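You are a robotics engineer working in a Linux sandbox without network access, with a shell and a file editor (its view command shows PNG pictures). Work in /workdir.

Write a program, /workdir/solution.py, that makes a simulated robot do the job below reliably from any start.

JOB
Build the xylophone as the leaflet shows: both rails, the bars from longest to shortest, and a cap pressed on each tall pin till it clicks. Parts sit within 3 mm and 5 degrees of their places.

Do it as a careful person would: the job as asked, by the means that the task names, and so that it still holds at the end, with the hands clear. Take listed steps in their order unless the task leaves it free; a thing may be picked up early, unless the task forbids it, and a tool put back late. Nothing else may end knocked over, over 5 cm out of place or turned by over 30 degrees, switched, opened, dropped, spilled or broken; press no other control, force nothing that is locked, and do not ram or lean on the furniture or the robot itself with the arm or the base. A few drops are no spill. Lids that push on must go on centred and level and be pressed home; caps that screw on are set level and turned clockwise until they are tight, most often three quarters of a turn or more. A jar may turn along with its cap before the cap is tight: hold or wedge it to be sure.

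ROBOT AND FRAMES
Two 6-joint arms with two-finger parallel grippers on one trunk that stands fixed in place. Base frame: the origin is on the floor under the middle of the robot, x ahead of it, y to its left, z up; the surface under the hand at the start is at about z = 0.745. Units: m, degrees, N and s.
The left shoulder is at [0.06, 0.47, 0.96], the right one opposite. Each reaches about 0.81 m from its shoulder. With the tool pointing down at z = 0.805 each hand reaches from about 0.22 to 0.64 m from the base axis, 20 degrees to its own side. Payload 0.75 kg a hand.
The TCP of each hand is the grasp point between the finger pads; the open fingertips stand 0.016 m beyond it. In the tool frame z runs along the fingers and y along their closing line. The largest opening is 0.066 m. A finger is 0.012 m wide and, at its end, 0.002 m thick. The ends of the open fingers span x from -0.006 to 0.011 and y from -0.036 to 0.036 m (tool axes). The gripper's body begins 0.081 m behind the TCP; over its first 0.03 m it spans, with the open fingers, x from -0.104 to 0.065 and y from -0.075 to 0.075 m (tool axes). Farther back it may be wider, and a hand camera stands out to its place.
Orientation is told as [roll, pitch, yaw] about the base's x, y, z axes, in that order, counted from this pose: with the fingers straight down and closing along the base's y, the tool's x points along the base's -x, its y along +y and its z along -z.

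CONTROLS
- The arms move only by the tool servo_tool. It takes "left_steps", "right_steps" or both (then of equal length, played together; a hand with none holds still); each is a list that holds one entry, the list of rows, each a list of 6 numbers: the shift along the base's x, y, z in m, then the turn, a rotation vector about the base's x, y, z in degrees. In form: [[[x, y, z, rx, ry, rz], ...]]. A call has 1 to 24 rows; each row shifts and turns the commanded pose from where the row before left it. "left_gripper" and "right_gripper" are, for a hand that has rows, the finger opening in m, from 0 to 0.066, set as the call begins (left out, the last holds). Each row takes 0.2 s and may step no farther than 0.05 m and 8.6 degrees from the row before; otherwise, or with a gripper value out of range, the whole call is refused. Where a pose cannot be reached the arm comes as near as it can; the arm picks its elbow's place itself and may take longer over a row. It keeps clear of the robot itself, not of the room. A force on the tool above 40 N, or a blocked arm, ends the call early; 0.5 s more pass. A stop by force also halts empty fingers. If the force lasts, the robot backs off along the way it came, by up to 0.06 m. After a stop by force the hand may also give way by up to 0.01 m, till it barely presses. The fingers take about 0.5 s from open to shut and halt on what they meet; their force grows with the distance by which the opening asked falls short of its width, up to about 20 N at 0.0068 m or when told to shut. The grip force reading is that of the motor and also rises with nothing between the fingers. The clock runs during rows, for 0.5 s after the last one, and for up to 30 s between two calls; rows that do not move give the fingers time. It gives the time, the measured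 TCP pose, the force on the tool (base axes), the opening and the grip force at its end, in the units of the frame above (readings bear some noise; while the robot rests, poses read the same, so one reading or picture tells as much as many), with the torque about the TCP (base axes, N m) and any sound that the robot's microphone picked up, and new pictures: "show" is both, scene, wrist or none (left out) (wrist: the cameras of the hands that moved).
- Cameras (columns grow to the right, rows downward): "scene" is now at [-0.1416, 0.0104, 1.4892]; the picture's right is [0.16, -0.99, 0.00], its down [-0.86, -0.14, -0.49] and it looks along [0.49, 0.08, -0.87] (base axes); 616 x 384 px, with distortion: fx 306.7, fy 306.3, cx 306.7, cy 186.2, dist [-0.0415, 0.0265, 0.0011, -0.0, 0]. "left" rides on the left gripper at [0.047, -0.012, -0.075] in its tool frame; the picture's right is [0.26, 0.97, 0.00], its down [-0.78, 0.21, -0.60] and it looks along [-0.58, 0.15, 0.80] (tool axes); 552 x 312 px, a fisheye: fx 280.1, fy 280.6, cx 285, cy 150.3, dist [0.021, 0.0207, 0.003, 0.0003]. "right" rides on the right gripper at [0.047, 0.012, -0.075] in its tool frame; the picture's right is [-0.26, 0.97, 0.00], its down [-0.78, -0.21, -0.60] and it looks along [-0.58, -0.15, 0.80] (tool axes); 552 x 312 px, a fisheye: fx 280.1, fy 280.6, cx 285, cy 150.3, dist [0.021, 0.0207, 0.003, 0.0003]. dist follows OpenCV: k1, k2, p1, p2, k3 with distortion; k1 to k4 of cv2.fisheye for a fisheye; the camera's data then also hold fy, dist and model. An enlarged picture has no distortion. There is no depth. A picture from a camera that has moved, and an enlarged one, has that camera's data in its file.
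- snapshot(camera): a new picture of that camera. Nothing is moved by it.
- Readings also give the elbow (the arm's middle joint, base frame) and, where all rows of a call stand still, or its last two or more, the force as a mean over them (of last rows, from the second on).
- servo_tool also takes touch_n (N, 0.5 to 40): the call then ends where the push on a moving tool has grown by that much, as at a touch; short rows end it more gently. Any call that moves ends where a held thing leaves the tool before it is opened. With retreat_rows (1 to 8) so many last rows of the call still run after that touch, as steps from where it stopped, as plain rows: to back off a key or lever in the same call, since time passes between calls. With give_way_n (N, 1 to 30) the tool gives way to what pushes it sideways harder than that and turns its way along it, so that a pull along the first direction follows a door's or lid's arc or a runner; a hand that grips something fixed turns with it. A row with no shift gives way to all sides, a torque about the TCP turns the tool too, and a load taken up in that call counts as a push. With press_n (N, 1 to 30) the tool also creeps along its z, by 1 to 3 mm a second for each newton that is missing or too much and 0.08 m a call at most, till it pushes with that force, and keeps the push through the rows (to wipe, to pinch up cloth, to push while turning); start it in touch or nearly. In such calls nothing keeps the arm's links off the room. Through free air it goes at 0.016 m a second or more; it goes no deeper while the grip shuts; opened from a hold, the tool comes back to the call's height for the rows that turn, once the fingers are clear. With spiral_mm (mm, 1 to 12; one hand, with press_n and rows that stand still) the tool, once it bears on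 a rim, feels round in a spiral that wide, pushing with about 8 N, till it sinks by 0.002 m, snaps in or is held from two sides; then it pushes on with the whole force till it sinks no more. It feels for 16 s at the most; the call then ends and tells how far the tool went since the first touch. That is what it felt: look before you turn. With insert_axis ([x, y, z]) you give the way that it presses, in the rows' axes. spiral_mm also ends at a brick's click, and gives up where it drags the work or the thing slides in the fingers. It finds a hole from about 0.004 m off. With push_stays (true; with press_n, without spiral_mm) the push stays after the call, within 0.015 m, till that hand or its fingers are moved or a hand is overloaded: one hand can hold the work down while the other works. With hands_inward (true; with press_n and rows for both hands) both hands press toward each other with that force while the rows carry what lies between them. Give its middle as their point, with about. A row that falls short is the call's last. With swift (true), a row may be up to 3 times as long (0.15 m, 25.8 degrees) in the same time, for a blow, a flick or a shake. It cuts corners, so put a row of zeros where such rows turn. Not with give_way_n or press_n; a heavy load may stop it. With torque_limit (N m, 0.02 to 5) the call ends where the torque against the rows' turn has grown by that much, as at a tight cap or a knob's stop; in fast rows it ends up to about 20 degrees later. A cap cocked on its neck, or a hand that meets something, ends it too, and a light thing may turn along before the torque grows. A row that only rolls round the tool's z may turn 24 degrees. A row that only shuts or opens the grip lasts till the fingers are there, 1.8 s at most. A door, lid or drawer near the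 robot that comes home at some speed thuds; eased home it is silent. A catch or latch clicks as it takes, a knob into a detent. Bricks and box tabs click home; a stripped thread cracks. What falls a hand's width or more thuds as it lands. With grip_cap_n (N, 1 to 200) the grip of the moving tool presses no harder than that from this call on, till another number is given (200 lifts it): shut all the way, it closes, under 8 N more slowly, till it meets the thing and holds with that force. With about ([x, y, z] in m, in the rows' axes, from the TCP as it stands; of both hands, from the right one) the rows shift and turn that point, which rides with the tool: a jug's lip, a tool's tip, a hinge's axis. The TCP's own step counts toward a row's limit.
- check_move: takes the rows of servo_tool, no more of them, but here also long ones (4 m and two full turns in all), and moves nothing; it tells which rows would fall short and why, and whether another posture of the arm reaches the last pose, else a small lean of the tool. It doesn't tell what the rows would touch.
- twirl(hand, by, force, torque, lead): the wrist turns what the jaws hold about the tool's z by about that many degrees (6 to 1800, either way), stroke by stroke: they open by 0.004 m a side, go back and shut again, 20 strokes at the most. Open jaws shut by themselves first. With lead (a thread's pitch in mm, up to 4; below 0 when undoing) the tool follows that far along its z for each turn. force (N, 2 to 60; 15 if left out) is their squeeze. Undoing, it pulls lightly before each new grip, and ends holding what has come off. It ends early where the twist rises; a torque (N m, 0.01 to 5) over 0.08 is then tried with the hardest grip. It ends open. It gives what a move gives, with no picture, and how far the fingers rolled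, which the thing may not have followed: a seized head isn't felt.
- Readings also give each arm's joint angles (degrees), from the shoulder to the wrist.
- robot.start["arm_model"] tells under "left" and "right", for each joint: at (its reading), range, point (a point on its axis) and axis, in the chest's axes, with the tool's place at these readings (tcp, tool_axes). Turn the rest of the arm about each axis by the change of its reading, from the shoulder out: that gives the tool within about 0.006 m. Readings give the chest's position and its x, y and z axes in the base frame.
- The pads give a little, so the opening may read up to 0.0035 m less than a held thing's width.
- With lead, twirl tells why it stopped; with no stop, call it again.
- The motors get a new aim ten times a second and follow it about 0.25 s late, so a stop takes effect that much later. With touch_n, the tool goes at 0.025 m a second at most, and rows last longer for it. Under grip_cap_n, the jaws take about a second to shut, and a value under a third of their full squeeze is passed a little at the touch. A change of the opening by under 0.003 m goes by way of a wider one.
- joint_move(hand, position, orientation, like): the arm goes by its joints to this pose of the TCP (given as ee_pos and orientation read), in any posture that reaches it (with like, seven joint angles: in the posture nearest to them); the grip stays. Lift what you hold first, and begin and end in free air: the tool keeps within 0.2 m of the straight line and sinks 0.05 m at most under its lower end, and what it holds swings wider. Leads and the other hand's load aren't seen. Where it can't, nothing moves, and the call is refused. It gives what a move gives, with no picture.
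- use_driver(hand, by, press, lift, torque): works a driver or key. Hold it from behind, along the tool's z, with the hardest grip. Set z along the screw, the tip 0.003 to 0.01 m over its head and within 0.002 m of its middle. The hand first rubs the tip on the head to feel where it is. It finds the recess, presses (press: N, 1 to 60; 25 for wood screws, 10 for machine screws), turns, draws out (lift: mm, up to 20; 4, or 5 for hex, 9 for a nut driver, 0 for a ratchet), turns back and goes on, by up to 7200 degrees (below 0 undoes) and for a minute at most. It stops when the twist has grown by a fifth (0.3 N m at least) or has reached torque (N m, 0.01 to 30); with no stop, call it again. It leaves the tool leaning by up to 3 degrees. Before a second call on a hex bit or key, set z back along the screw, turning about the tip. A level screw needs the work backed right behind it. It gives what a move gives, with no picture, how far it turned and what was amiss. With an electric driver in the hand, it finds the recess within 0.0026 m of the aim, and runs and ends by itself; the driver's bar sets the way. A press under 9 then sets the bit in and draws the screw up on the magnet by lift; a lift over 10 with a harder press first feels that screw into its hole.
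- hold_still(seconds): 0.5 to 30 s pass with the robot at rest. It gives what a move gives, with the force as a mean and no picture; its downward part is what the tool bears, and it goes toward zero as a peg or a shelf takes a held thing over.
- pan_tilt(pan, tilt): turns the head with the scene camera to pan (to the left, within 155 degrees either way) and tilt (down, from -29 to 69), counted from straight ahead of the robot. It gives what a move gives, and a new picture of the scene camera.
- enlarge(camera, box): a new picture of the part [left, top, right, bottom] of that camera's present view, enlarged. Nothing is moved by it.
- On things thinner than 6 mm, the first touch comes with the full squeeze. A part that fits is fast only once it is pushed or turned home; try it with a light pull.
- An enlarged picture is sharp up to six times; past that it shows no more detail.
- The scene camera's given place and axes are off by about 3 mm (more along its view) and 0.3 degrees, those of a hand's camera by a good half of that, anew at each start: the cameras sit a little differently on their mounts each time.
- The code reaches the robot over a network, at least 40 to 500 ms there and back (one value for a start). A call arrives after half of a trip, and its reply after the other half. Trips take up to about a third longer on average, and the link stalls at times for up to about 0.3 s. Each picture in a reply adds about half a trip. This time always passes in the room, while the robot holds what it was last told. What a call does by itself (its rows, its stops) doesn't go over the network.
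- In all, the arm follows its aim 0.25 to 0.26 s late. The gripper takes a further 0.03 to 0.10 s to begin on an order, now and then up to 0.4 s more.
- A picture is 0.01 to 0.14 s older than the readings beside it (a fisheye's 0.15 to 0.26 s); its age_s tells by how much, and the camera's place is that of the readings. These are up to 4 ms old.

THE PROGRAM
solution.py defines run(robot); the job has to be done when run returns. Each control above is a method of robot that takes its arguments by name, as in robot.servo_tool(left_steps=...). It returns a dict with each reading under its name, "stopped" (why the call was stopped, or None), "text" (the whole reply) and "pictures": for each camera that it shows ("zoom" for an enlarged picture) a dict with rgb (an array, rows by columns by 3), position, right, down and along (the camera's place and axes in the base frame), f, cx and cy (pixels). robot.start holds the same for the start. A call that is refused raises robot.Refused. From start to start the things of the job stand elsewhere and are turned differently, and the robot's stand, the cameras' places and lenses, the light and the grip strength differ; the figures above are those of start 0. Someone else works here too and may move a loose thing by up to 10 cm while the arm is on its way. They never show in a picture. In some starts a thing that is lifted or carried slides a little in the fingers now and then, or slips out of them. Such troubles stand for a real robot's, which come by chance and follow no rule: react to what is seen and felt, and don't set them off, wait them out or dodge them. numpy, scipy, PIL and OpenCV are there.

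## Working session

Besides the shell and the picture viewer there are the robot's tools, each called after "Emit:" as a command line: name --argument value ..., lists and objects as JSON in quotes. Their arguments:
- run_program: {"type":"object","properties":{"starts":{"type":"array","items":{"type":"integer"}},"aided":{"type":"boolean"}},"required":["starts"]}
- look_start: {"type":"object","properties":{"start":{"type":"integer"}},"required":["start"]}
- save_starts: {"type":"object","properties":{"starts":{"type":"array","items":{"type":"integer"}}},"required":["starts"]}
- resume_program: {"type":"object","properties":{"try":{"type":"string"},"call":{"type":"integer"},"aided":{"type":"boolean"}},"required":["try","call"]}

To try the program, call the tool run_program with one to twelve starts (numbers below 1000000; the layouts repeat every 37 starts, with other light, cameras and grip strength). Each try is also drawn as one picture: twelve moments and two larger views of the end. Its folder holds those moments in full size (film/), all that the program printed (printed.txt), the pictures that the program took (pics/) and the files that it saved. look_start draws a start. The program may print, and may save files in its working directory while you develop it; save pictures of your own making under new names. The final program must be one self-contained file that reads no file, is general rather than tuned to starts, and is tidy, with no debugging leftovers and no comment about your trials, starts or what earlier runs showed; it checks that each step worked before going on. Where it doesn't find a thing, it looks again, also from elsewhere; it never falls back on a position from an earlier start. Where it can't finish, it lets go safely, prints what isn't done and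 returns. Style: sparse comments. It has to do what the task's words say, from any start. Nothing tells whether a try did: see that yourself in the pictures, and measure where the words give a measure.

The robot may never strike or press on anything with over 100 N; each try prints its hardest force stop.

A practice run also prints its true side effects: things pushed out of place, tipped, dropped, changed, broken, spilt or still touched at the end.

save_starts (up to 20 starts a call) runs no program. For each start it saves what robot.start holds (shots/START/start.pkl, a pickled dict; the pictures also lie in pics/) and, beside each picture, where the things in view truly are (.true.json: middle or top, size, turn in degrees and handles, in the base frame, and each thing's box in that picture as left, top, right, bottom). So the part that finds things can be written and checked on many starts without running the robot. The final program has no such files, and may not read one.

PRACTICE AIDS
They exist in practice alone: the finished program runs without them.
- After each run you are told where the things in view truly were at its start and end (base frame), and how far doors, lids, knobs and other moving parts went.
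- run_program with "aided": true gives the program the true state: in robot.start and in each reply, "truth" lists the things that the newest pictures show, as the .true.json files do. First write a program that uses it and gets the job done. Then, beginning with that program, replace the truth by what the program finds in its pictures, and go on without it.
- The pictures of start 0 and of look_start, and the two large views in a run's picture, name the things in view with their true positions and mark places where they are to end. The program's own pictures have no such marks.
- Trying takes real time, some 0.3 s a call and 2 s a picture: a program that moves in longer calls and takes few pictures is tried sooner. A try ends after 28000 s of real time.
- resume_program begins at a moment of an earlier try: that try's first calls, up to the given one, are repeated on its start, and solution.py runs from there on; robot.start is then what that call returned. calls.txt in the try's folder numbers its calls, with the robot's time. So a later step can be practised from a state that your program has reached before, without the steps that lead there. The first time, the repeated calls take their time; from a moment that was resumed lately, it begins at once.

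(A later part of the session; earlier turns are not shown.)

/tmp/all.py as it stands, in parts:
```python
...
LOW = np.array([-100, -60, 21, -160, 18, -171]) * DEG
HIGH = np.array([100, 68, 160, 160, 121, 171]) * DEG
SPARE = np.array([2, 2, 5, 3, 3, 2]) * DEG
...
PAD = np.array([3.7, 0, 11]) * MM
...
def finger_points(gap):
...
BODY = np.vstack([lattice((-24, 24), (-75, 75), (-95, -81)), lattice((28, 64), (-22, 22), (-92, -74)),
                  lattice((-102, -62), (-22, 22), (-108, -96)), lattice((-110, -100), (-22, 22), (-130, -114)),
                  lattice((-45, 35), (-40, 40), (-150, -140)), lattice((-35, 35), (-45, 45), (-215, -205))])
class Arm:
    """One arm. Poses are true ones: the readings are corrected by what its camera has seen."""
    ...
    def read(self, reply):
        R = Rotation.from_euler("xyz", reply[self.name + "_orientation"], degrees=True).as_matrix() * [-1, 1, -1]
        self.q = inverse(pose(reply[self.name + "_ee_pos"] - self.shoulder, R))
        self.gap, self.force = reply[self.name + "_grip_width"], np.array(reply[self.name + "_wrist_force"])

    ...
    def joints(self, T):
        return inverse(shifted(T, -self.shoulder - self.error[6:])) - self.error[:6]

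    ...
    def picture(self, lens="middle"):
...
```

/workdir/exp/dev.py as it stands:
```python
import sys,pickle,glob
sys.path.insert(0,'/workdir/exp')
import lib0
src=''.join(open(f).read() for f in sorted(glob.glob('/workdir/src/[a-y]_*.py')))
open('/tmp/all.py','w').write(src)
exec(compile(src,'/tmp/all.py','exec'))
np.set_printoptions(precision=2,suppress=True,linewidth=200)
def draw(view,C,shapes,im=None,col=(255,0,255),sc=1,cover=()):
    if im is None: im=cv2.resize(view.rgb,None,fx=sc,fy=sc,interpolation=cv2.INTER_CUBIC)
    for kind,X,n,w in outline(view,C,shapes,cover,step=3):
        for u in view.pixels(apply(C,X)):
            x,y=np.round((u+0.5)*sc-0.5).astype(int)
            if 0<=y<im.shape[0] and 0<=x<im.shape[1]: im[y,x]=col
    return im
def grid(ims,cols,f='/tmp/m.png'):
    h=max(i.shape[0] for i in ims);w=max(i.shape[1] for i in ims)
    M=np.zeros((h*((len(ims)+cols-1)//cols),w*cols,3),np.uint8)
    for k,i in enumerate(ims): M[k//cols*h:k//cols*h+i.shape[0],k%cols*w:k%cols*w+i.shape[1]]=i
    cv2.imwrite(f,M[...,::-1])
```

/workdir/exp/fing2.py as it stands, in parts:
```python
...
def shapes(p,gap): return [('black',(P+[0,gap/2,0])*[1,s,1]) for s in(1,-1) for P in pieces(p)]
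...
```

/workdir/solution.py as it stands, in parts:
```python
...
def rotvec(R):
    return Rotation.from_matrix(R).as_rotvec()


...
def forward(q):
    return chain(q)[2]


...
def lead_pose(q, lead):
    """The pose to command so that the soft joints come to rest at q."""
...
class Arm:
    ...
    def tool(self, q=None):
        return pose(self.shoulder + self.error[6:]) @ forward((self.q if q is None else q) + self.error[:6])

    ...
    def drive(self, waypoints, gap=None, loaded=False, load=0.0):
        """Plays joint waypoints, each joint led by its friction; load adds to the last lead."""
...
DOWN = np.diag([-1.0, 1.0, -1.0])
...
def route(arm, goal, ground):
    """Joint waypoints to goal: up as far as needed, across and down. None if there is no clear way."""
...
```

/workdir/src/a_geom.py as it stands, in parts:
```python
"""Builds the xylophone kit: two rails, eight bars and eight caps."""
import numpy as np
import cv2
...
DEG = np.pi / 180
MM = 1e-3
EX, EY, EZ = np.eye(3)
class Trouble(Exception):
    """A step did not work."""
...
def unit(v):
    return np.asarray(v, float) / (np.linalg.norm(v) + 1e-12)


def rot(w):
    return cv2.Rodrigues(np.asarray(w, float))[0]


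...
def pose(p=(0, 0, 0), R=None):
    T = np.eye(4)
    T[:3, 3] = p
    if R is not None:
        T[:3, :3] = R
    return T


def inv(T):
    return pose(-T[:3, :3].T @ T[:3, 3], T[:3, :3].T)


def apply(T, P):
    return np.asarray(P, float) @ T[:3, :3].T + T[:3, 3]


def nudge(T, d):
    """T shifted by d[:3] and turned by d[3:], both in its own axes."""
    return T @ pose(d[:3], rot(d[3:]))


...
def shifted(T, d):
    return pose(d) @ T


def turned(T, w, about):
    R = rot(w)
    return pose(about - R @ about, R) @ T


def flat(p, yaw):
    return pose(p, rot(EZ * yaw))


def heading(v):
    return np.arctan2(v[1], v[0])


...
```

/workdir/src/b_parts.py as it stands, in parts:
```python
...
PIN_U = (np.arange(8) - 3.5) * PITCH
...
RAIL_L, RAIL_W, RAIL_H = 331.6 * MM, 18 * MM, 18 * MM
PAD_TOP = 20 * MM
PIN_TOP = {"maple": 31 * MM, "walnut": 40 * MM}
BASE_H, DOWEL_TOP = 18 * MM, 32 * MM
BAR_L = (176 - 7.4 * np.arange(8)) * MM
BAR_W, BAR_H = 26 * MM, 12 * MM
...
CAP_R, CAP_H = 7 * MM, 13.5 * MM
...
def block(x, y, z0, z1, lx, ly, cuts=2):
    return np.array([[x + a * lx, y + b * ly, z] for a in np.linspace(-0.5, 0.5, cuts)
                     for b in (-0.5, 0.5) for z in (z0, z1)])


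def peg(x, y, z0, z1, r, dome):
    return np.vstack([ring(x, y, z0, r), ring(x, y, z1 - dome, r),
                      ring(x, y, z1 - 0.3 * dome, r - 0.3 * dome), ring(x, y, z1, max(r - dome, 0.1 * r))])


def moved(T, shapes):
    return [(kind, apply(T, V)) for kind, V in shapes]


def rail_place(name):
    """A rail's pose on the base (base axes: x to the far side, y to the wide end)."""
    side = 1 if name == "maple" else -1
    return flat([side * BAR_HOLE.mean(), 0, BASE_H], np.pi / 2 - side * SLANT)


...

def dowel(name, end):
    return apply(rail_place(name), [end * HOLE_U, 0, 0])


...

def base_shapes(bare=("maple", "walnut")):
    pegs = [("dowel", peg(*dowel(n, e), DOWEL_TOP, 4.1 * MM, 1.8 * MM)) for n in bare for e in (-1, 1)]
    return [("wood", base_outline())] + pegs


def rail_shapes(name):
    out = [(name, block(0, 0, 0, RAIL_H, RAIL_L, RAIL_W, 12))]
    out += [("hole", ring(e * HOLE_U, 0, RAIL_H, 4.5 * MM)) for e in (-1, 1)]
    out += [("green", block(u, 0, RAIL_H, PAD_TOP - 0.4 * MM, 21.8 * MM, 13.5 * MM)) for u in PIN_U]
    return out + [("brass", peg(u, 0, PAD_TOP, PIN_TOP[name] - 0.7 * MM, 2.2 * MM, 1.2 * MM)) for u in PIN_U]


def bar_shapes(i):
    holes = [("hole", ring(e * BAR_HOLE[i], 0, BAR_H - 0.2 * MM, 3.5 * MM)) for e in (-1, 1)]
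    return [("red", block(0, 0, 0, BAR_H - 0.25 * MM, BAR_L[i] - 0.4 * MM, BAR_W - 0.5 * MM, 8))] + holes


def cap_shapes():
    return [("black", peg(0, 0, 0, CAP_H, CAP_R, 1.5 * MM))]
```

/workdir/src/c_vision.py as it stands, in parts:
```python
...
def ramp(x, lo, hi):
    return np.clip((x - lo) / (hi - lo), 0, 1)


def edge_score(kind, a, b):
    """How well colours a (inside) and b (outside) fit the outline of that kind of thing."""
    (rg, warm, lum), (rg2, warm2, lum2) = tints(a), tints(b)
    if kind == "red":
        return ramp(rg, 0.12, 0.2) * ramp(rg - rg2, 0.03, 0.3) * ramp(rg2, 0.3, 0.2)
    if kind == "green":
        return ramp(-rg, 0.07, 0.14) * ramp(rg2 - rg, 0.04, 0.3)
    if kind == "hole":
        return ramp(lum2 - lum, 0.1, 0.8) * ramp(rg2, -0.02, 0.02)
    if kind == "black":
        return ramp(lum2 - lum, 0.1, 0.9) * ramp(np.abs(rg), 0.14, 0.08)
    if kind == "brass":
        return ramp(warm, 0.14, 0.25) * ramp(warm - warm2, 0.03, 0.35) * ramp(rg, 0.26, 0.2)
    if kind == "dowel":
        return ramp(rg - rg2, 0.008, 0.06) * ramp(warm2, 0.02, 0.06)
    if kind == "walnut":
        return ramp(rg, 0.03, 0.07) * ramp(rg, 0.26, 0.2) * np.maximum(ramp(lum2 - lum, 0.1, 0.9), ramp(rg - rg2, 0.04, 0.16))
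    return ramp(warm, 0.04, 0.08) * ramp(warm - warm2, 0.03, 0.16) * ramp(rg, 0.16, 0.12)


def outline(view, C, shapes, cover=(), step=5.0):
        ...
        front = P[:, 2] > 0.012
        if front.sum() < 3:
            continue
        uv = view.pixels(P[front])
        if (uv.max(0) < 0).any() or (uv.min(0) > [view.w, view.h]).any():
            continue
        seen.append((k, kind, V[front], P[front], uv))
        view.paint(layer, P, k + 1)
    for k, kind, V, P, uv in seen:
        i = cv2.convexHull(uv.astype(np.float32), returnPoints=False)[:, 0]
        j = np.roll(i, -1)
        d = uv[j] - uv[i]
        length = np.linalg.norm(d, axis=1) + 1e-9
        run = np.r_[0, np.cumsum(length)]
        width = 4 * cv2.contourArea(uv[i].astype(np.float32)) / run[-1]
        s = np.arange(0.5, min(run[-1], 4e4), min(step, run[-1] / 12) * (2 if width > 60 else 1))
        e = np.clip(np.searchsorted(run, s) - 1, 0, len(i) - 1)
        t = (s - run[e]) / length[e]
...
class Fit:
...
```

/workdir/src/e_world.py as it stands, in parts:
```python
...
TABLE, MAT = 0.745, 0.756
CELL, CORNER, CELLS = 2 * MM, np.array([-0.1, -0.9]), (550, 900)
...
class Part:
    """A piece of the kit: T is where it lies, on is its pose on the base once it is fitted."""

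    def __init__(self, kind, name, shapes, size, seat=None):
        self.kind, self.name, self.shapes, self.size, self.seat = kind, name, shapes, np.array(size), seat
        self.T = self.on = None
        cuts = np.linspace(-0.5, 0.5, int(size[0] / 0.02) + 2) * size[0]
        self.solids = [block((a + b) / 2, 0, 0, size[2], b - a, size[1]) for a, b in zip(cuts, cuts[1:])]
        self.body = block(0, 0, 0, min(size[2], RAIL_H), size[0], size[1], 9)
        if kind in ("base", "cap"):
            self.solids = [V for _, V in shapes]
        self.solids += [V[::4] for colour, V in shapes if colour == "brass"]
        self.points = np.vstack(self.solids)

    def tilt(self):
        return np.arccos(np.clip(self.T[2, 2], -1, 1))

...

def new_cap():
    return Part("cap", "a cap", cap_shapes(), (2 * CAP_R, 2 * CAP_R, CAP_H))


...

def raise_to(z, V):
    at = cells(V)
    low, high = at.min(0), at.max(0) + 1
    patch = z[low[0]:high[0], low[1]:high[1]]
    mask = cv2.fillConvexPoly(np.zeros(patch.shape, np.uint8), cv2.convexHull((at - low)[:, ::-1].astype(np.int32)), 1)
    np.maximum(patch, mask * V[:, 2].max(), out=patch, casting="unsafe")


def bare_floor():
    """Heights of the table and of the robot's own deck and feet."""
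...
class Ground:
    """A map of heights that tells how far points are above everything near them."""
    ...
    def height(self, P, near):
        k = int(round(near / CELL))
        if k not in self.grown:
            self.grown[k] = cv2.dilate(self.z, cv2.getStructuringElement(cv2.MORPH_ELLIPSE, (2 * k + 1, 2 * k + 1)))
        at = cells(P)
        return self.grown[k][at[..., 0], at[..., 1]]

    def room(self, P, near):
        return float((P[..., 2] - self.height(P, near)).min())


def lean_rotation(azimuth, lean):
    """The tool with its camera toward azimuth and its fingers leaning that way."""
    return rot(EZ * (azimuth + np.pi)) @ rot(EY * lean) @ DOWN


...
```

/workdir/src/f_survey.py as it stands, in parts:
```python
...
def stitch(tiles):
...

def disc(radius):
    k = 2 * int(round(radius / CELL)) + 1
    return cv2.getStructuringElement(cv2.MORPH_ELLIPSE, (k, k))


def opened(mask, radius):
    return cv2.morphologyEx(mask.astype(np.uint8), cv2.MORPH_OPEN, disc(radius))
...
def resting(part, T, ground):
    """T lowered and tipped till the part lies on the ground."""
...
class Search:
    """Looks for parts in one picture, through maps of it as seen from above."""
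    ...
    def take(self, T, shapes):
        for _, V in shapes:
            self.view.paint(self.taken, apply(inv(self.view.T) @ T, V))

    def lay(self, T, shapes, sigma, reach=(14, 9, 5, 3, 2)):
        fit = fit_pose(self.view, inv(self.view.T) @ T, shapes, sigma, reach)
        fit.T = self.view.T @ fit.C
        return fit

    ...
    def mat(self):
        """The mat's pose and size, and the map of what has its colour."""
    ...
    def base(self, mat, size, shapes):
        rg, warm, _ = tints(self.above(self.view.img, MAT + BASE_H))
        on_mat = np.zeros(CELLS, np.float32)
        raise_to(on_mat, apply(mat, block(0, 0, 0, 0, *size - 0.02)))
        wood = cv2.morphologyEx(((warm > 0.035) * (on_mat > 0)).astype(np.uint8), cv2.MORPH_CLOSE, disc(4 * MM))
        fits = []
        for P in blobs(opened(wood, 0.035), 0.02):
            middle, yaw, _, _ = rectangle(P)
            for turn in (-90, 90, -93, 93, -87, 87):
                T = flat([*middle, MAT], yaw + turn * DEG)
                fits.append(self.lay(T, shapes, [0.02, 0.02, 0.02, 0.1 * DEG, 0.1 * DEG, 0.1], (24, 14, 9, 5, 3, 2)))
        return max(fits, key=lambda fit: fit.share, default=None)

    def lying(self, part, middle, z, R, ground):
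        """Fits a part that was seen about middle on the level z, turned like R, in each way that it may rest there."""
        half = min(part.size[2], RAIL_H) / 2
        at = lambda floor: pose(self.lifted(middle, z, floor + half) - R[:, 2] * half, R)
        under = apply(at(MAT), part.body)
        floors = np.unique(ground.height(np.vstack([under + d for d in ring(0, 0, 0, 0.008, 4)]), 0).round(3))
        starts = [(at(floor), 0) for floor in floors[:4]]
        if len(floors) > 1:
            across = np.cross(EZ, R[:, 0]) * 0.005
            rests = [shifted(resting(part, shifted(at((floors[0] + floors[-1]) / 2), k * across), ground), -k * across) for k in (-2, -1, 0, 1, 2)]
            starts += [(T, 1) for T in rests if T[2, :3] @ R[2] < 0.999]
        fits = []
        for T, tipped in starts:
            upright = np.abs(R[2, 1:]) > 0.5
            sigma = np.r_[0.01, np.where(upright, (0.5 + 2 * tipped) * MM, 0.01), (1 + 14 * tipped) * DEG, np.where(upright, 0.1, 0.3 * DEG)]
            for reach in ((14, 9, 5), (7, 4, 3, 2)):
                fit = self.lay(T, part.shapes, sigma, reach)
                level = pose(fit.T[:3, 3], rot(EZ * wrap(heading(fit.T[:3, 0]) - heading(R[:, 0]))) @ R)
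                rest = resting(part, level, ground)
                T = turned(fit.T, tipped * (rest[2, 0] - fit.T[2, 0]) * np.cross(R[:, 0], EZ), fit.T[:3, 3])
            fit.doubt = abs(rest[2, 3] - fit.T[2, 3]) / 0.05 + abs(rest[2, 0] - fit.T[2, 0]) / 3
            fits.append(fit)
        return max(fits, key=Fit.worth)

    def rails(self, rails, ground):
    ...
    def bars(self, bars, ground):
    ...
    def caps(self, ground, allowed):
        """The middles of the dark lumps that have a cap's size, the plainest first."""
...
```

```bash
cd /workdir && python3 - <<'E'
p='/workdir/src/f_survey.py'; s=open(p).read()
s=s.replace("""            starts += [(T, 1) for T in rests if T[2, :3] @ R[2] < 0.999]
""","""            rests += [turned(at(floors[0] + 0.008), roll * DEG * R[:, 0], at(floors[0] + 0.008 + half)[:3, 3]) for roll in (-35, 35)]
            starts += [(T, 1) for T in rests if T[2, :3] @ R[2] < 0.999]
""")
s+='''

class Table:
    """What is known of the kit: where its parts lie and which are fitted."""

    def __init__(self):
        self.base = Part("base", "the base", base_shapes(), (0.147, 0.36, BASE_H))
        self.rails = [Part("rail", f"the {wood} rail", rail_shapes(wood), (RAIL_L, RAIL_W, PAD_TOP)) for wood in WOODS]
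        self.bars = [Part("bar", f"bar {i + 1}", bar_shapes(i), (BAR_L[i], BAR_W, BAR_H)) for i in range(8)]
        self.seats = dict(zip(self.rails + self.bars, [*map(rail_place, WOODS), *map(bar_place, range(8))]))
        self.caps, self.ghosts = [], []
        self.floor = bare_floor()
        self.mat = self.mat_size = self.allowed = None
        self.head_error = np.zeros(3)

    def parts(self):
        return [part for part in [self.base] + self.rails + self.bars + self.caps if part.T is not None]

    def loose(self):
        return [part for part in self.parts()[1:] if part.on is None]

    def ground(self, *without):
        return Ground(self.floor, [part for part in self.parts() if part not in without])

    def free_pins(self):
        taken = [cap.on[:3, 3] for cap in self.caps if cap.on is not None]
        return [T for T in map(cap_place, range(8)) if all(np.linalg.norm(T[:3, 3] - p) > 0.01 for p in taken)]

    def move_base(self, T):
        self.base.T = flat([*T[:2, 3], MAT], heading(T[:3, 0]))
        for part in self.rails + self.bars + self.caps:
            if part.on is not None:
                part.T = self.base.T @ part.on

    def assembly(self, bars="red"):
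        """The shapes of the base and of what is fitted to it, the lowest first."""
        out = base_shapes([wood for wood, rail in zip(WOODS, self.rails) if rail.on is None])
        for rail in self.rails:
            out += [] if rail.on is None else moved(rail.on, rail.shapes)
        for i, bar in enumerate(self.bars):
            if bar.on is not None:
                out += [(bars, apply(bar.on, bar.shapes[0][1])), ("brass", apply(cap_place(i), pin_tip()))]
        for cap in self.caps:
            out += [] if cap.on is None else moved(cap.on, cap.shapes)
        return out

    def scenery(self):
        return moved(self.base.T, self.assembly()) + [shape for part in self.loose() for shape in moved(part.T, part.shapes)]

    def first_look(self, view):
        """Finds the mat, and the head camera's error in height from the size of the base."""
        search = Search(view)
        fit = search.base(*search.mat(), self.assembly())
        if not (fit and fit.good(0.5, 60)):
            raise Trouble("the base is not in sight")
        self.head_error = view.T[:3, 2] * (MAT - fit.T[2, 3]) / view.T[2, 2]
        view.T = shifted(view.told, self.head_error)
        self.mat, self.mat_size = search.mat()
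        depth, length = self.mat_size
        raise_to(self.floor, apply(self.mat, block(0, 0, MAT, MAT, depth, length)))
        # The leaflet leans back behind the mat.
        for h in np.arange(0.01, 0.3, 0.01):
            raise_to(self.floor, apply(self.mat, block(depth / 2 + 0.24 + h / 2, 0, 0, 0, 0.4, 0.52)) + EZ * (h - MAT + TABLE))
        self.allowed = np.zeros(CELLS, np.float32)
        raise_to(self.allowed, apply(self.mat, block(0.02, 0, 0, 0, depth + 0.17, length + 0.44)))
        self.allowed = (self.allowed > 0) & (self.floor < TABLE + 0.035)

    def look(self, view, whole=True):
        """Finds the parts in a picture. In one of the whole table, what is not where it was is looked for anew."""
        search = Search(view)
        if whole:
            known = self.base.T is not None
            fit = search.lay(self.base.T, self.assembly(), [0.005, 0.005, MM, 0.1 * DEG, 0.1 * DEG, DEG]) if known else None
            if not (fit and fit.good(0.6, 60)):
                fit = search.base(self.mat, self.mat_size, self.assembly())
            if not (fit and fit.good(0.5, 60)):
                raise Trouble("the base is not in sight")
            self.move_base(fit.T)
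        search.take(self.base.T, self.assembly())
        for part in self.loose():
            if whole and (part.kind == "cap" or not search.lay(part.T, part.shapes, [2 * MM] * 3 + [DEG] * 3, (5, 3, 2)).good(0.72)):
                part.was, part.T = part.T, None
            else:
                search.take(part.T, part.shapes)
        search.rails(self.rails, self.ground())
        search.bars([bar for bar in self.bars if bar.T is None], self.ground(*self.bars))
        lost = [cap for cap in self.caps if cap.T is None]
        self.caps = [cap for cap in self.caps if cap.T is not None]
        for middle in search.caps(self.ground(), self.allowed):
            if all(np.linalg.norm(middle - ghost) > 0.012 for ghost in self.ghosts):
                self.caps.append(new_cap(pose(middle - EZ * CAP_H / 2)))
'''
s=s.replace("                part.was, part.T = part.T, None","                part.T = None").replace("        lost = [cap for cap in self.caps if cap.T is None]\n","")
s=s.replace("""        return max(fits, key=lambda fit: fit.share, default=None)""","""        return max(fits, key=Fit.worth, default=None)""")
open(p,'w').write(s)

p='/workdir/src/b_parts.py'; s=open(p).read()
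s=s.replace('PIN_TOP = {','WOODS = ("maple", "walnut")\nPIN_TOP = {').replace('def base_shapes(bare=("maple", "walnut")):','def base_shapes(bare=WOODS):')
s=s.replace('''def dowel(name, end):''','''def cap_place(i):
    return pose(apply(rail_place("walnut"), [PIN_U[7 - i], 0, PAD_TOP + BAR_H]))


def pin_tip():
    return peg(0, 0, 0, PIN_TOP["walnut"] - PAD_TOP - BAR_H - 0.7 * MM, 2.2 * MM, 1.2 * MM)


def dowel(name, end):''')
open(p,'w').write(s)

p='/workdir/src/e_world.py'; s=open(p).read()
s=s.replace("def __init__(self, kind, name, shapes, size, seat=None):\n        self.kind, self.name, self.shapes, self.size, self.seat = kind, name, shapes, np.array(size), seat\n        self.T = self.on = None",
"def __init__(self, kind, name, shapes, size, T=None):\n        self.kind, self.name, self.shapes, self.size = kind, name, shapes, np.array(size)\n        self.T, self.on = T, None")
s=s.replace('''def new_cap():
    return Part("cap", "a cap", cap_shapes(), (2 * CAP_R, 2 * CAP_R, CAP_H))''','''def new_cap(T):
    return Part("cap", "a cap", cap_shapes(), (2 * CAP_R, 2 * CAP_R, CAP_H), T)''')
s=s.replace("        return float((P[..., 2] - self.height(P, near)).min())","        return (P[..., 2] - self.height(P, near)).min(-1)")
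s=s.replace("cv2.getStructuringElement(cv2.MORPH_ELLIPSE, (2 * k + 1, 2 * k + 1)))","disc(near))")
s=s.replace("def raise_to(z, V):",'''def disc(radius):
    k = 2 * int(round(radius / CELL)) + 1
    return cv2.getStructuringElement(cv2.MORPH_ELLIPSE, (k, k))


def raise_to(z, V):''')
open(p,'w').write(s)
p='/workdir/src/f_survey.py'; s=open(p).read()
s=s.replace('''def disc(radius):
    k = 2 * int(round(radius / CELL)) + 1
    return cv2.getStructuringElement(cv2.MORPH_ELLIPSE, (k, k))


''','')
open(p,'w').write(s)

p='/workdir/src/a_geom.py'; s=open(p).read()
s=s.replace('''def nudge(T, d):''','''def spread(poses, P):
    """The points P under each of a stack of poses."""
    return P @ np.swapaxes(poses[:, :3, :3], 1, 2) + poses[:, None, :3, 3]


def nudge(T, d):''')
open(p,'w').write(s)

p='/workdir/src/c_vision.py'; s=open(p).read()
s=s.replace("    for k, kind, V, P, uv in seen:\n","    for k, kind, V, P, uv in (entry for entry in seen if entry[1]):\n")
s=s.replace("ramp(warm, 0.14, 0.25) * ramp(warm - warm2, 0.03, 0.35) * ramp(rg, 0.26, 0.2)","ramp(warm, 0.14, 0.25) * ramp(np.maximum(warm - warm2, rg2 - rg), 0.03, 0.35) * ramp(rg, 0.26, 0.2)")
open(p,'w').write(s)
E
cat > src/g_plan.py <<'E'


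# ---------------------------------------------------------------- choosing grips

HOVER = 0.035
NEVER = 1e3


class Move:
    """One carry: the arm, its grip on the part, and the part's poses before and after."""

    def __init__(self, arm, part, grip, width, gap, start, end, cost):
        self.arm, self.part, self.grip, self.width, self.gap = arm, part, grip, width, gap
        self.start, self.end, self.cost = start, end, cost
        self.seat = self.settled = None


def grip_at(point, azimuth, lean, back=0.0):
    R = lean_rotation(azimuth, lean)
    return pose(point - R @ (PAD + EZ * back), R)


def view_cost(lean):
    """Leaning by about 30 degrees puts the hand's camera right over the fingertips."""
    return np.abs(lean - 30 * DEG) / (12 * DEG) + 2 * (lean < 0)


def grips(part):
    """The ways to hold a part, each as tool pose in its axes, width, cost, and whether it can be fitted so."""
    out = []
    if part.kind == "cap":
        for lean in np.r_[-40:45:5, 50:185:5, -175:-45:5] * DEG:
            fits = abs(lean) < 45 * DEG
            out.append((grip_at(EZ * CAP_H / 2, 0, lean, 2.2 * MM), 2 * CAP_R, view_cost(lean) * fits, fits))
    elif part.kind == "rail" and part.tilt() > 50 * DEG:
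        top = part.points[:, 2].max()
        for u, azimuth, lean in product(PIN_U[3:5], (np.pi / 2,), np.r_[50:70:4, -66:-46:4] * DEG):
            out.append((grip_at(np.array([u, 0, max(top - 0.009, 0.0275)]), azimuth, lean), 4.5 * MM, 0, False))
    else:
        spots = np.arange(-0.156, 0.16, 0.013) if part.kind == "rail" else np.linspace(-1, 1, 11) * (part.size[0] / 2 - 0.012)
        for u, lean, extra in product(spots, np.array([-35, -20, 0, 10, 18, 25, 30, 34, 38, 41]) * DEG, (0, 3 * MM)):
            z = 2.5 * MM + extra + 4.8 * MM * (np.cos(lean) + abs(np.sin(lean)))
            fits = part.kind == "bar" or abs(u) > 0.085
            lever = abs(u) / 0.03 if part.kind == "bar" else (abs(u) - 0.1) / 0.02 if fits else 0
            out.append((grip_at(np.array([u, 0, z]), 0, lean), part.size[1], view_cost(lean) + max(lever, 0) + extra / 0.002, fits))
    return [np.array(column) for column in zip(*out)]


def approach(T):
    """The way up from a grip at T that keeps between the fingers."""
    return unit(EZ - T[2, 1] * T[:3, 1])


class Planner:
    """Finds the next carry for a part: to its seat if one grip serves there and here, else to a better spot."""

    def __init__(self, table, arms, part):
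        self.table, self.arms, self.part = table, arms, part
        self.others, self.all = table.ground(part), table.ground()
        self.grips, self.widths, self.costs, self.fitting = grips(part)
        self.turns = np.array([flat([0, 0, 0], a) for a in np.arange(0, 360, 15 if part.kind == "cap" else 180) * DEG])
        self.here = {arm: self.rate(arm, part.T, self.all, self.costs < NEVER) for arm in arms}

    def rate(self, arm, T, ground, wanted):
        """For each grip, with the part at T: the cost, the part's pose among its equal ones, and the opening."""
        equal = T @ self.turns
        poses = equal[:, None] @ self.grips
        cost = np.zeros(poses.shape[:2])
        for lift in (0, HOVER):
            q = arm.joints(shifted(poses, EZ * lift))
            slack = np.minimum(q - LOW, HIGH - q) - SPARE
            cost += (ramp(slack, 10 * DEG, 0) ** 2).sum(-1) + NEVER * (slack.min(-1) < 0)
        if self.part.kind == "cap":
            cost += NEVER * (np.abs(poses[..., 2, 1]) > 0.13)
        good = (cost < NEVER) & wanted & (poses[..., 2, 2] < -0.6)
        width = self.widths[0]
        body = ground.room(spread(poses[good], BODY), 0.008)
        tight, wide = (self.others.room(spread(poses[good], finger_points(width + extra)), 0.002) for extra in (0.005, 0.012))
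        cost[good] += NEVER * ((body < 0.003) | (tight < 0.5 * MM)) + 2 * ramp(body, 0.012, 0.003) + 2 * (wide < 0.5 * MM)
        cost[~good] = NEVER
        gaps = np.full(cost.shape, width + 0.005)
        gaps[good] += 0.007 * (wide >= 0.5 * MM)
        best, each = cost.argmin(0), np.arange(len(self.grips))
        return cost[best, each], equal[best], gaps[best, each]

    def carry(self, T, fit, here=None):
        """The cheapest move that leaves the part at T."""
        moves = []
        for arm, (cost, starts, gaps) in (here or self.here).items():
            wanted = (cost < NEVER) & (self.fitting | (not fit))
            if wanted.any():
                there, ends, _ = self.rate(arm, T, self.others, wanted)
                total = cost + there + self.costs
                k = total.argmin()
                moves.append(Move(arm, self.part, self.grips[k], self.widths[k], gaps[k], starts[k], ends[k], total[k]))
        return min((move for move in moves if move.cost < NEVER), key=lambda move: move.cost, default=None)

    def to_seat(self, seats, here=None):
        moves = []
        for seat in seats:
            move = self.carry(self.table.base.T @ seat, True, here)
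            if move:
                move.seat = inv(self.table.base.T) @ move.end
                moves.append(move)
        return min(moves, key=lambda move: move.cost, default=None)

    def spots(self, R):
        """Free level places for the part turned like R, those in front of the base first."""
        table = self.table
        x, y = np.meshgrid(np.arange(-0.15, 0.151, 0.02), np.arange(-0.36, 0.361, 0.03))
        at = apply(table.mat, np.c_[x.ravel(), y.ravel(), 0 * x.ravel()])
        at = at[np.argsort(np.linalg.norm((at - apply(table.base.T, -0.15 * EX)) * [1, 0.7, 0], axis=1))]
        body = self.part.body @ R.T
        under = at[:, None] + body - body.mean(0)
        high = self.others.height(under, 0.024 if self.part.kind == "cap" else 0.012).max(1)
        low = self.others.height(at[:, None] + 0.7 * (body - body.mean(0)), 0).min(1)
        level = (high - low < MM) & (np.abs(low - MAT) < (MM if self.part.kind != "rail" else 0.02)) & (low > TABLE + MM)
        return [pose(np.r_[p[:2] - body.mean(0)[:2], z - body[:, 2].min() + MM], R) for p, z in zip(at[level], high[level])]

    def stances(self):
        """Turns in which to let the part go and those that it then falls into, the most wanted first."""
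        part = self.part
        if part.kind == "cap":
            wanted = [(0, 0)] if part.tilt() < 45 * DEG else [(20, 0)] if part.tilt() < 135 * DEG else [(110, 90)]
            return [(rot(EZ * yaw) @ rot(EY * a * DEG), rot(EZ * yaw) @ rot(EY * b * DEG))
                    for a, b in wanted for yaw in np.arange(0, 360, 30 if a else 360) * DEG]
        tilts = (-22, 22) if part.kind == "rail" and part.tilt() > 50 * DEG else (0,)
        return [(rot(EZ * yaw) @ rot(EX * a * DEG), rot(EZ * yaw)) for a in tilts for yaw in np.arange(0, 180, 15) * DEG]

    def to_spot(self, seats):
        """A move to a free spot: best one from which the part can be fitted, else one nearer the middle."""
        places = [(rank, T, R) for loose, R in self.stances() for rank, T in list(enumerate(self.spots(loose)))[:60:2]]
        found, middle = [], apply(self.table.base.T, -0.15 * EX)
        for rank, T, R in sorted(places, key=lambda place: place[0]):
            if len(found) > 25 or (found and rank > 20 and min(move.cost for move in found) < 50):
                break
            move = self.carry(T, False)
            if move:
                centre = apply(T, EZ * self.part.size[2] / 2)
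                move.settled = pose([*centre[:2], self.others.height(centre, 0) - (self.part.body @ R.T)[:, 2].min()], R)
                move.settled[:2, 3] -= R[:2, 2] * self.part.size[2] / 2
                after = R[2, 2] > 0.9 and self.to_seat(seats, {arm: self.rate(arm, move.settled, self.others, self.fitting) for arm in self.arms})
                move.cost += (after.cost if after else 100) + 20 * np.linalg.norm((centre - middle)[:2])
                found.append(move)
        return min(found, key=lambda move: move.cost, default=None)

    def best(self, seats):
        direct = self.to_seat(seats)
        if direct and direct.cost < 14:
            return direct
        staged = self.to_spot(seats)
        return direct if direct and not (staged and staged.cost + 3 < direct.cost) else staged
E
sed -i 's/^import numpy as np/from itertools import product\n\nimport numpy as np/' src/a_geom.py
cat > exp/pl.py <<'E'
exec(open('/workdir/exp/dev.py').read())
import json,time
names=['longest','second','third','fourth','fifth','sixth','seventh','shortest']
class Rb: pass
def truth(s):
    seen={}
    for c in ['scene','left','right']:
        for t in json.load(open(f'shots/{s%37}/pics/000_{c}.true.json'))['things']: seen[(t['name'],tuple(t['centre']))]=t
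    return list(seen.values())
def desc(m):
    if m is None: return 'NONE'
    G=m.grip; lean=np.degrees(np.arctan2(G[0,2],-G[2,2])); u=apply(G,PAD)
    return '%s%s u%.0f z%.0f l%.0f c%.0f'%(m.arm.name[0].upper(),'' if m.seat is not None else '>%.2f,%.2f,%.0f'%(*m.end[:2,3],heading(m.end[:,0])/DEG),u[0]*1000,u[2]*1000,lean,m.cost)
for s in map(int,sys.argv[1:]):
    rb=Rb(); rb.start=pickle.load(open(f'shots/{s}/start.pkl','rb')); arms=[Arm(rb,'left'),Arm(rb,'right')]
    t=Table(); t0=time.time()
    try:
        L=pickle.load(open(f'runs/005_start{s}/log.pkl','rb')); v=stitch([r['pictures']['zoom'] for k,r in L if k=='zoom']); t.first_look(v); t.look(v)
    except FileNotFoundError:
        T=truth(s); P=lambda n:[flat([*x['centre'][:2],x['foot_top_z'][0]],x['yaw']*DEG) for x in T if n in x['name']]
        t.base.T=P('base')[0]@flat([0,0,0],np.pi/2); t.mat=t.base.T@pose([-.066,0,0]); t.mat_size=np.array([.336,.796])
        raise_to(t.floor,apply(t.mat,block(0,0,0,0,*t.mat_size)))
        for p,n in zip(t.rails+t.bars,['maple','walnut']+names): p.T=P(n)[0]; p.T=resting(p,p.T,Ground(t.floor,[]))
        t.caps=[new_cap(x) for x in P('cap')]
    o=[]
    for p in t.rails+t.bars+t.caps[:8]:
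        d=[]
        for k in range(4):
            seats=[t.seats[p]] if p.kind!='cap' else [t.free_pins()[0],t.free_pins()[-1]]
            m=Planner(t,arms,p).best(seats); d.append(desc(m))
            if m is None: break
            if m.seat is not None: break
            p.T=m.settled
        p.on=m.seat if m and m.seat is not None else seats[0]; t.move_base(t.base.T); o.append(' + '.join(d))
    print(s,'%.0fs'%(time.time()-t0),' | '.join(o),flush=True)
E
python3 exp/pl.py 0 1 3 6 17
```

```text
Traceback (most recent call last):
  File "/workdir/exp/pl.py", line 30, in <module>
    m=Planner(t,arms,p).best(seats); d.append(desc(m))
      ~~~~~~~^^^^^^^^^^
  File "/tmp/all.py", line 1094, in __init__
    self.grips, self.widths, self.costs, self.fitting = grips(part)
                                                        ~~~~~^^^^^^
  File "/tmp/all.py", line 1069, in grips
    elif part.kind == "rail" and part.tilt() > 50 * DEG:
                                 ~~~~~~~~~^^
  File "/tmp/all.py", line 615, in tilt
    return np.arccos(np.clip(self.T[2, 2], -1, 1))
                             ~~~~~~^^^^^^
TypeError: 'NoneType' object is not subscriptable
```

```bash
cd /workdir && sed -i 's/block(0, 0, MAT, MAT, depth, length)/block(0, 0, 0, 0, depth, length)/' src/f_survey.py && python3 exp/pl.py 0 1 3 6 17
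```

```text
Traceback (most recent call last):
  File "/workdir/exp/pl.py", line 30, in <module>
    m=Planner(t,arms,p).best(seats); d.append(desc(m))
      ~~~~~~~^^^^^^^^^^
  File "/tmp/all.py", line 1096, in __init__
    self.here = {arm: self.rate(arm, part.T, self.all, self.costs < NEVER) for arm in arms}
                      ~~~~~~~~~^^^^^^^^^^^^^^^^^^^^^^^^^^^^^^^^^^^^^^^^^^^
  File "/tmp/all.py", line 1104, in rate
    q = arm.joints(shifted(poses, EZ * lift))
  File "/tmp/all.py", line 492, in joints
    return inverse(shifted(T, -self.shoulder - self.error[6:])) - self.error[:6]
           ~~~~~~~^^^^^^^^^^^^^^^^^^^^^^^^^^^^^^^^^^^^^^^^^^^^^
  File "/tmp/all.py", line 424, in inverse
    M = Rotation.from_euler("ZY", np.stack([bearing, slope + e], -1)).inv().as_matrix() @ T[..., :3, :3]
        ~~~~~~~~~~~~~~~~~~~^^^^^^^^^^^^^^^^^^^^^^^^^^^^^^^^^^^^^^^^^^
  File "scipy/spatial/transform/_rotation.pyx", line 1428, in scipy.spatial.transform._rotation.Rotation.from_euler
  File "scipy/spatial/transform/_rotation.pyx", line 541, in scipy.spatial.transform._rotation._format_angles
ValueError: Expected `angles` to be at most 2-dimensional with width equal to number of axes specified, got (2, 500, 2) for shape
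```

```bash
cd /workdir && python3 - <<'E'
p='/workdir/src/d_arm.py'; s=open(p).read()
s=s.replace('''    M = Rotation.from_euler("ZY", np.stack([bearing, slope + e], -1)).inv().as_matrix() @ T[..., :3, :3]
''','''    c, s, cb, sb = np.cos(slope + e), np.sin(slope + e), np.cos(bearing), np.sin(bearing)
    M = np.stack([cb * c, sb * c, -s, -sb, cb, 0 * c, cb * s, sb * s, c], -1).reshape(w.shape + (3,)) @ T[..., :3, :3]
''')
open(p,'w').write(s)
E
python3 exp/pl.py 0 1 3 6 17
```

```text
0 19s R u-91 z9 l30 c0 | L u-91 z9 l30 c0 | L u0 z9 l25 c2 | L u0 z9 l30 c0 | L u0 z9 l30 c0 | L u-26 z9 l30 c1 | R u0 z9 l30 c0 | R u0 z9 l30 c0 | NONE | R u0 z9 l30 c0 | R u-1 z9 l30 c0 | L u-1 z9 l30 c0 | R u-1 z9 l30 c0 | R u-1 z9 l30 c0 | L u-1 z9 l30 c0 | L u-1 z9 l30 c0 | L u-1 z9 l30 c0 | R u-1 z9 l30 c0
1 22s L>0.46,0.13,-90 u-21 z28 l0 c101 + L u-104 z9 l30 c1 | L u-91 z9 l30 c0 | NONE | L u0 z9 l30 c0 | L u0 z9 l30 c0 | L u0 z9 l30 c0 | R>0.41,0.10,45 u0 z9 l30 c2 + L u0 z9 l30 c0 | R>0.41,0.10,45 u0 z9 l30 c1 + L u0 z9 l30 c0 | NONE | R u-50 z9 l30 c2 | R u-1 z9 l30 c0 | L u-1 z9 l30 c0 | L u-1 z9 l30 c0 | R u-1 z9 l35 c0 | R u1 z8 l-40 c9 | NONE | L u-1 z9 l30 c0 | L u-1 z9 l30 c2
3 11s R>0.46,0.02,90 u-104 z9 l30 c100 + R>0.46,0.02,90 u-104 z9 l30 c100 + R>0.46,0.02,90 u-104 z9 l30 c100 + R>0.46,0.02,90 u-104 z9 l30 c100 | L u-91 z9 l30 c0 | L u0 z9 l30 c0 | L u0 z9 l30 c0 | L u0 z9 l30 c0 | L u-26 z9 l30 c1 | R u-61 z9 l38 c3 | R u58 z9 l-20 c10 | R u54 z9 l-35 c9 | R u0 z9 l30 c0 | R u-1 z9 l30 c0 | L u-1 z9 l30 c0 | L u-1 z9 l30 c0 | L u-1 z9 l30 c0 | R u-1 z9 l30 c0
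6 22s R u-91 z9 l30 c0 | L u-91 z9 l30 c0 | L u0 z9 l30 c0 | L u0 z9 l30 c0 | L u0 z9 l30 c0 | L u0 z9 l30 c0 | R u0 z9 l30 c0 | R u0 z9 l30 c0 | NONE | NONE | L u-1 z9 l30 c0 | R u-1 z9 l30 c0 | R u-1 z9 l30 c0 | L u-1 z9 l30 c0 | R u-1 z9 l30 c0 | L u-1 z9 l30 c0 | R u-0 z9 l10 c3 | L u-0 z9 l10 c2
17 18s R u-91 z9 l30 c0 | L u-91 z9 l30 c0 | L u0 z9 l30 c0 | L u0 z9 l30 c0 | L u-55 z12 l38 c5 | L u-26 z9 l30 c1 | R u0 z9 l30 c0 | R u0 z9 l30 c0 | R u0 z9 l30 c0 | R u0 z9 l30 c0 | R u-1 z9 l30 c0 | R u-1 z9 l30 c0 | L u-1 z9 l30 c0 | R u-1 z9 l30 c0 | L u-1 z9 l30 c0 | R u-1 z9 l30 c0 | NONE | L u1 z9 l-20 c6
```

```bash
cd /workdir && cat > /tmp/t3.py <<'E'
s=open('/workdir/exp/pl.py').read()
s=s.replace("            if m is None: break\n","""            if m is None:
                pl=Planner(t,arms,p); print(p.name,p.middle()*1000,'yaw %.0f tilt %.0f'%(heading(p.T[:,0])/DEG,p.tilt()/DEG),'matfar',(t.mat[0,3]+t.mat_size[0]/2)*1000,t.mat[1,3]*1000)
                for arm in arms:
                    poses=(p.T@pl.turns)[:,None]@pl.grips; q=arm.joints(poses); sl=(np.minimum(q-LOW,HIGH-q)-SPARE); w=sl.min(-1); ok=(w>0)&(poses[...,2,2]<-.6)
                    i=np.unravel_index(np.where(poses[...,2,2]<-.7,w,-9).argmax(),w.shape); print('  ',arm.name,'reach',ok.sum(),'best q',q[i]/DEG,'feas',(pl.here[arm][0]<NEVER).sum())
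                    if ok.any():
                        b=pl.all.room(spread(poses[ok],BODY),0.008); f=pl.others.room(spread(poses[ok],finger_points(pl.widths[0]+.005)),0.002); print('     body',b.max()*1000,'fing',f.max()*1000,'both',np.minimum(b-.003,f-.0005).max()*1000)
                break
""").replace("print(s,'%.0fs'","if 0: print(s,'%.0fs'")
exec(s)
E
python3 /tmp/t3.py 0 1 6 17; cat start0/pics/000_scene.json | head -5
```

```text
bar 7 [ 669.55 -335.78  756.39] yaw 122 tilt 8 matfar 637.4999139308931 -24.000078439712524
   left reach 0 best q [-51.35  80.02  11.31 -10.44  59.09   6.68] feas 0
   right reach 0 best q [ 17.36  80.45  11.31 -31.17  86.51  73.85] feas 0
bar 1 [663.06 428.28 761.98] yaw 77 tilt 0 matfar 686.9779679775239 131.26561045646667
   left reach 0 best q [-11.51  67.48  30.63  -0.05  81.79  91.22] feas 0
   right reach 0 best q [ 56.92  79.71  11.31 -13.65 121.55 155.91] feas 0
bar 7 [ 652.13 -167.61  761.97] yaw 86 tilt 0 matfar 686.9779679775239 131.26561045646667
   left reach 0 best q [-43.89  80.08  11.31 -28.48  67.15  56.38] feas 0
   right reach 0 best q [10.6  68.71 38.37 43.34 67.59 89.29] feas 0
a cap [715.81 226.82 752.  ] yaw 0 tilt 0 matfar 686.9779679775239 131.26561045646667
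   left reach 13 best q [ -17.95   62.29   54.16  -18.29   25.31 -154.08] feas 0
     body -12.579053190329038 fing -16.32202648149972 both -20.156561272483884
   right reach 0 best q [  41.97   80.41   11.31   24.76  113.68 -133.12] feas 0
bar 7 [ 646.67 -315.52  755.71] yaw 78 tilt 30 matfar 633.1777427196504 8.583217859268188
   left reach 0 best q [-48.73  80.3   11.31 -35.7   97.15  47.27] feas 0
   right reach 0 best q [  7.08  80.13  11.31   8.12 117.02 112.05] feas 0
bar 8 [ 463.8  -401.22  755.16] yaw -2 tilt 38 matfar 633.1777427196504 8.583217859268188
   left reach 0 best q [-70.95  80.62  11.31  15.22 123.35 115.1 ] feas 0
   right reach 387 best q [ -9.39  34.69 111.12  50.18  52.76 -45.67] feas 0
     body 39.71247781016329 fing -0.9866585685813778 both -1.4866585685813778
a cap [678.54 122.24 752.  ] yaw 0 tilt 0 matfar 649.5000276565553 -18.000006675720215
   left reach 2 best q [-29.19  65.39  46.76  -1.11  27.86   1.6 ] feas 0
     body -18.247526530400847 fing -28.359357724305312 both -28.859357724305312
   right reach 0 best q [  38.76   80.61   11.31   23.3   114.81 -136.42] feas 0
{"position": [-0.1416, 0.0104, 1.4892], "right": [0.1564, -0.9877, 0.0], "down": [-0.8587, -0.1359, -0.4942], "along": [0.4881, 0.0773, -0.8694], "f": 306.7, "cx": 306.7, "cy": 186.2, "fy": 306.3, "dist": [-0.0415, 0.0265, 0.0011, -0.0, 0], "model": "radial", "age_s": 0.027}
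```

```bash
cd /workdir
cat > /tmp/t4.py <<'E'
exec(open('/workdir/exp/pl.py').read().split('for s in map')[0])
D=[]
for s in range(20):
    T=truth(s); b=[x for x in T if 'base' in x['name']][0]['centre']
    for x in T:
        c=np.array(x['centre']); d=np.hypot(c[0]-.06,.47-abs(c[1]))
        if ('cap' in x['name'] or 'bar' in x['name']) and (d>.6 or c[0]<.27): D.append((round(d,3),s,x['name'][:7],c[:2].tolist(),round(c[0]-b[0],3),x['yaw'],x['tilt']))
for d in sorted(D)[::-1]: print(d)
E
python3 /tmp/t4.py
cat > exp/e9.py <<'E'
def run(robot):
    a=Arm(robot,'left'); b=Arm(robot,'right'); G=Ground(bare_floor(),[])
    b.drive(route(b,pose([0.22,-0.52,1.1],DOWN),G))
    a.drive(route(a,pose([0.5,0.4,1.0],lean_rotation(-60*DEG,25*DEG)),G))
    q0=a.q.copy(); A=lead_pose(a.q,a.lead); print((q0/DEG).round())
    def ok(q):
        rows=[];L=A
        for t in np.linspace(0,1,13)[1:]:
            T=forward(q0+t*(q-q0)); rows.append([float(v) for v in np.r_[T[:3,3]-L[:3,3],rotvec(T[:3,:3]@L[:3,:3].T)/DEG]]); L=T
        return 'every row' in robot.check_move(left_steps=[rows])['text']
    for j,vals,fix in((1,np.arange(66,74,1),{2:36,4:50}),(2,np.arange(26,10,-2),{1:55,4:60}),(5,np.arange(168,182,2),{}),(4,np.arange(20,-1,-4),{1:20,2:100}),(4,np.arange(118,132,2),{1:30,2:50})):
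        o=[]
        for v in vals:
            q=q0.copy(); q[j]=v*DEG
            for k,w in fix.items(): q[k]=w*DEG
            o.append('%d%s'%(v,'+' if ok(q) else '-'))
        print(j,*o)
    for v in (66,68,69,70,71,72):
        q=np.array([-10,v,36,0,50,20])*DEG; global HIGH; HIGH=HIGH+10*DEG
        if v==66: a.drive([a.q+(q-a.q)*t for t in np.linspace(0,1,30)]) if forward(q)[2,3]>-.16 else print('low',forward(q)[:3,3])
        print(v,a.drive([q]*2) if forward(q)[2,3]>-.17 else 'low',(a.q/DEG).round(1),a.tool()[:3,3].round(3))
E
sed -i 's/q=np.array(\[-10,v,36,0,50,20\])/q=np.array([10,v,30,0,20,20])/' exp/e9.py; cat src/[a-e]_*.py exp/e9.py > solution.py
```

```text
(np.float64(0.703), 17, 'pin cap', [0.67, 0.12], np.float64(0.135), 37.0, 90)
(np.float64(0.702), 1, 'pin cap', [0.718, 0.224], np.float64(0.133), 91.0, 180)
(np.float64(0.69), 7, 'pin cap', [0.625, 0.074], np.float64(0.094), -36.0, 0)
(np.float64(0.69), 3, 'seventh', [0.717, -0.258], np.float64(0.125), 17.0, 7)
(np.float64(0.666), 3, 'pin cap', [0.699, 0.284], np.float64(0.107), 27.0, 0)
(np.float64(0.664), 1, 'seventh', [0.652, -0.169], np.float64(0.067), -94.0, 0)
(np.float64(0.651), 4, 'fifth p', [0.69, -0.306], np.float64(0.155), -41.0, 6)
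(np.float64(0.644), 13, 'fifth p', [0.665, -0.249], np.float64(0.18), -112.0, 0)
(np.float64(0.639), 8, 'pin cap', [0.655, -0.237], np.float64(0.12), 165.0, 0)
(np.float64(0.637), 16, 'pin cap', [0.639, 0.205], np.float64(0.104), -149.0, 0)
(np.float64(0.637), 14, 'pin cap', [0.637, 0.199], np.float64(0.102), -70.0, 0)
(np.float64(0.637), 2, 'seventh', [0.676, -0.306], np.float64(0.134), -151.0, 7)
(np.float64(0.628), 9, 'pin cap', [0.661, 0.287], np.float64(0.126), 61.0, 0)
(np.float64(0.622), 0, 'seventh', [0.667, -0.332], np.float64(0.132), 122.0, 9)
(np.float64(0.621), 9, 'seventh', [0.651, -0.278], np.float64(0.116), 134.0, 10)
(np.float64(0.615), 1, 'fifth p', [0.599, -0.173], np.float64(0.014), 97.0, 0)
(np.float64(0.612), 14, 'pin cap', [0.628, -0.242], np.float64(0.093), -171.0, 0)
(np.float64(0.609), 6, 'seventh', [0.65, -0.318], np.float64(0.116), -100.0, 28)
(np.float64(0.609), 5, 'seventh', [0.654, -0.337], np.float64(0.119), 136.0, 9)
(np.float64(0.607), 1, 'longest', [0.665, 0.426], np.float64(0.08), 77.0, 0)
(np.float64(0.604), 10, 'pin cap', [0.663, 0.437], np.float64(0.14), 23.0, 0)
(np.float64(0.6), 12, 'seventh', [0.626, -0.27], np.float64(0.104), 134.0, 11)
(np.float64(0.233), 16, 'pin cap', [0.265, 0.36], np.float64(-0.27), -93.0, 90)
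```

Emit:
run_program --starts '[0]'

```text
start 0: the program ran to its end; ended at 28 s after 48 calls; force stops 0; side effects: none; picture: runs/016_start0/film.png
truly, at the start (base frame, m): xylophone base middle [0.535, -0.02, 0.772], turned -90.0 degrees; walnut pin rail middle [0.365, -0.02, 0.776], turned -90.0 degrees; maple pin rail middle [0.418, -0.02, 0.771], turned -90.0 degrees; longest padauk bar middle [0.62, 0.287, 0.762], turned 65.0 degrees; second padauk bar middle [0.481, 0.276, 0.762], turned -90.0 degrees; third padauk bar middle [0.538, 0.273, 0.762], turned -90.0 degrees; fourth padauk bar middle [0.424, 0.269, 0.762], turned -90.0 degrees; fifth padauk bar middle [0.573, -0.36, 0.762], turned 79.0 degrees; sixth padauk bar middle [0.393, -0.408, 0.762], turned -12.0 degrees; seventh padauk bar middle [0.667, -0.332, 0.758], turned 122.0 degrees; shortest padauk bar middle [0.481, -0.294, 0.762], turned -90.0 degrees; pin cap middle [0.36, 0.184, 0.763], turned -157.0 degrees; pin cap middle [0.306, 0.03, 0.763], turned 110.0 degrees; pin cap middle [0.319, 0.14, 0.763], turned 66.0 degrees; pin cap middle [0.421, 0.389, 0.752], turned -180.0 degrees; pin cap middle [0.326, -0.05, 0.763], turned -55.0 degrees
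truly, at the end (base frame, m): xylophone base middle [0.535, -0.02, 0.772], turned -90.0 degrees; walnut pin rail middle [0.365, -0.02, 0.776], turned -90.0 degrees; maple pin rail middle [0.418, -0.02, 0.771], turned -90.0 degrees; longest padauk bar middle [0.62, 0.287, 0.762], turned 65.0 degrees; second padauk bar middle [0.481, 0.276, 0.762], turned -90.0 degrees; third padauk bar middle [0.538, 0.273, 0.762], turned -90.0 degrees; fourth padauk bar middle [0.424, 0.269, 0.762], turned -90.0 degrees; fifth padauk bar middle [0.573, -0.36, 0.762], turned 79.0 degrees; sixth padauk bar middle [0.393, -0.408, 0.762], turned -12.0 degrees; seventh padauk bar middle [0.667, -0.332, 0.758], turned 122.0 degrees; shortest padauk bar middle [0.481, -0.294, 0.762], turned -90.0 degrees; pin cap middle [0.36, 0.184, 0.763], turned -157.0 degrees; pin cap middle [0.306, 0.03, 0.763], turned 110.0 degrees; pin cap middle [0.319, 0.14, 0.763], turned 66.0 degrees; pin cap middle [0.421, 0.389, 0.752], turned -180.0 degrees; pin cap middle [0.326, -0.05, 0.763], turned -55.0 degrees
[   0.    9.   94.  -24.   67. -112.]
1 66+ 67+ 68+ 69+ 70+ 71- 72- 73-
2 26+ 24+ 22+ 20+ 18+ 16+ 14+ 12+
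5 168+ 170+ 172+ 174+ 176+ 178+ 180-
4 20+ 16+ 12+ 8+ 4+ 0+
4 118+ 120+ 122+ 124+ 126+ 128- 130-
66 True [ 9.9 66.6 29.9 -0.2 20.  20.7] [0.824 0.604 0.902]
68 True [10.1 67.5 30.1 -0.4 19.7 19.8] [0.823 0.606 0.887]
69 True [10.1 68.8 30.1  0.5 19.9 19.8] [0.82  0.606 0.869]
70 True [10.1 70.5 28.8 -0.2 20.8 20.4] [0.82  0.604 0.854]
71 True [10.  70.4 30.8 -0.2 19.4 19.9] [0.818 0.603 0.845]
72 False [10.  70.5 31.7 -1.  18.8 20.8] [0.816 0.602 0.837]
```

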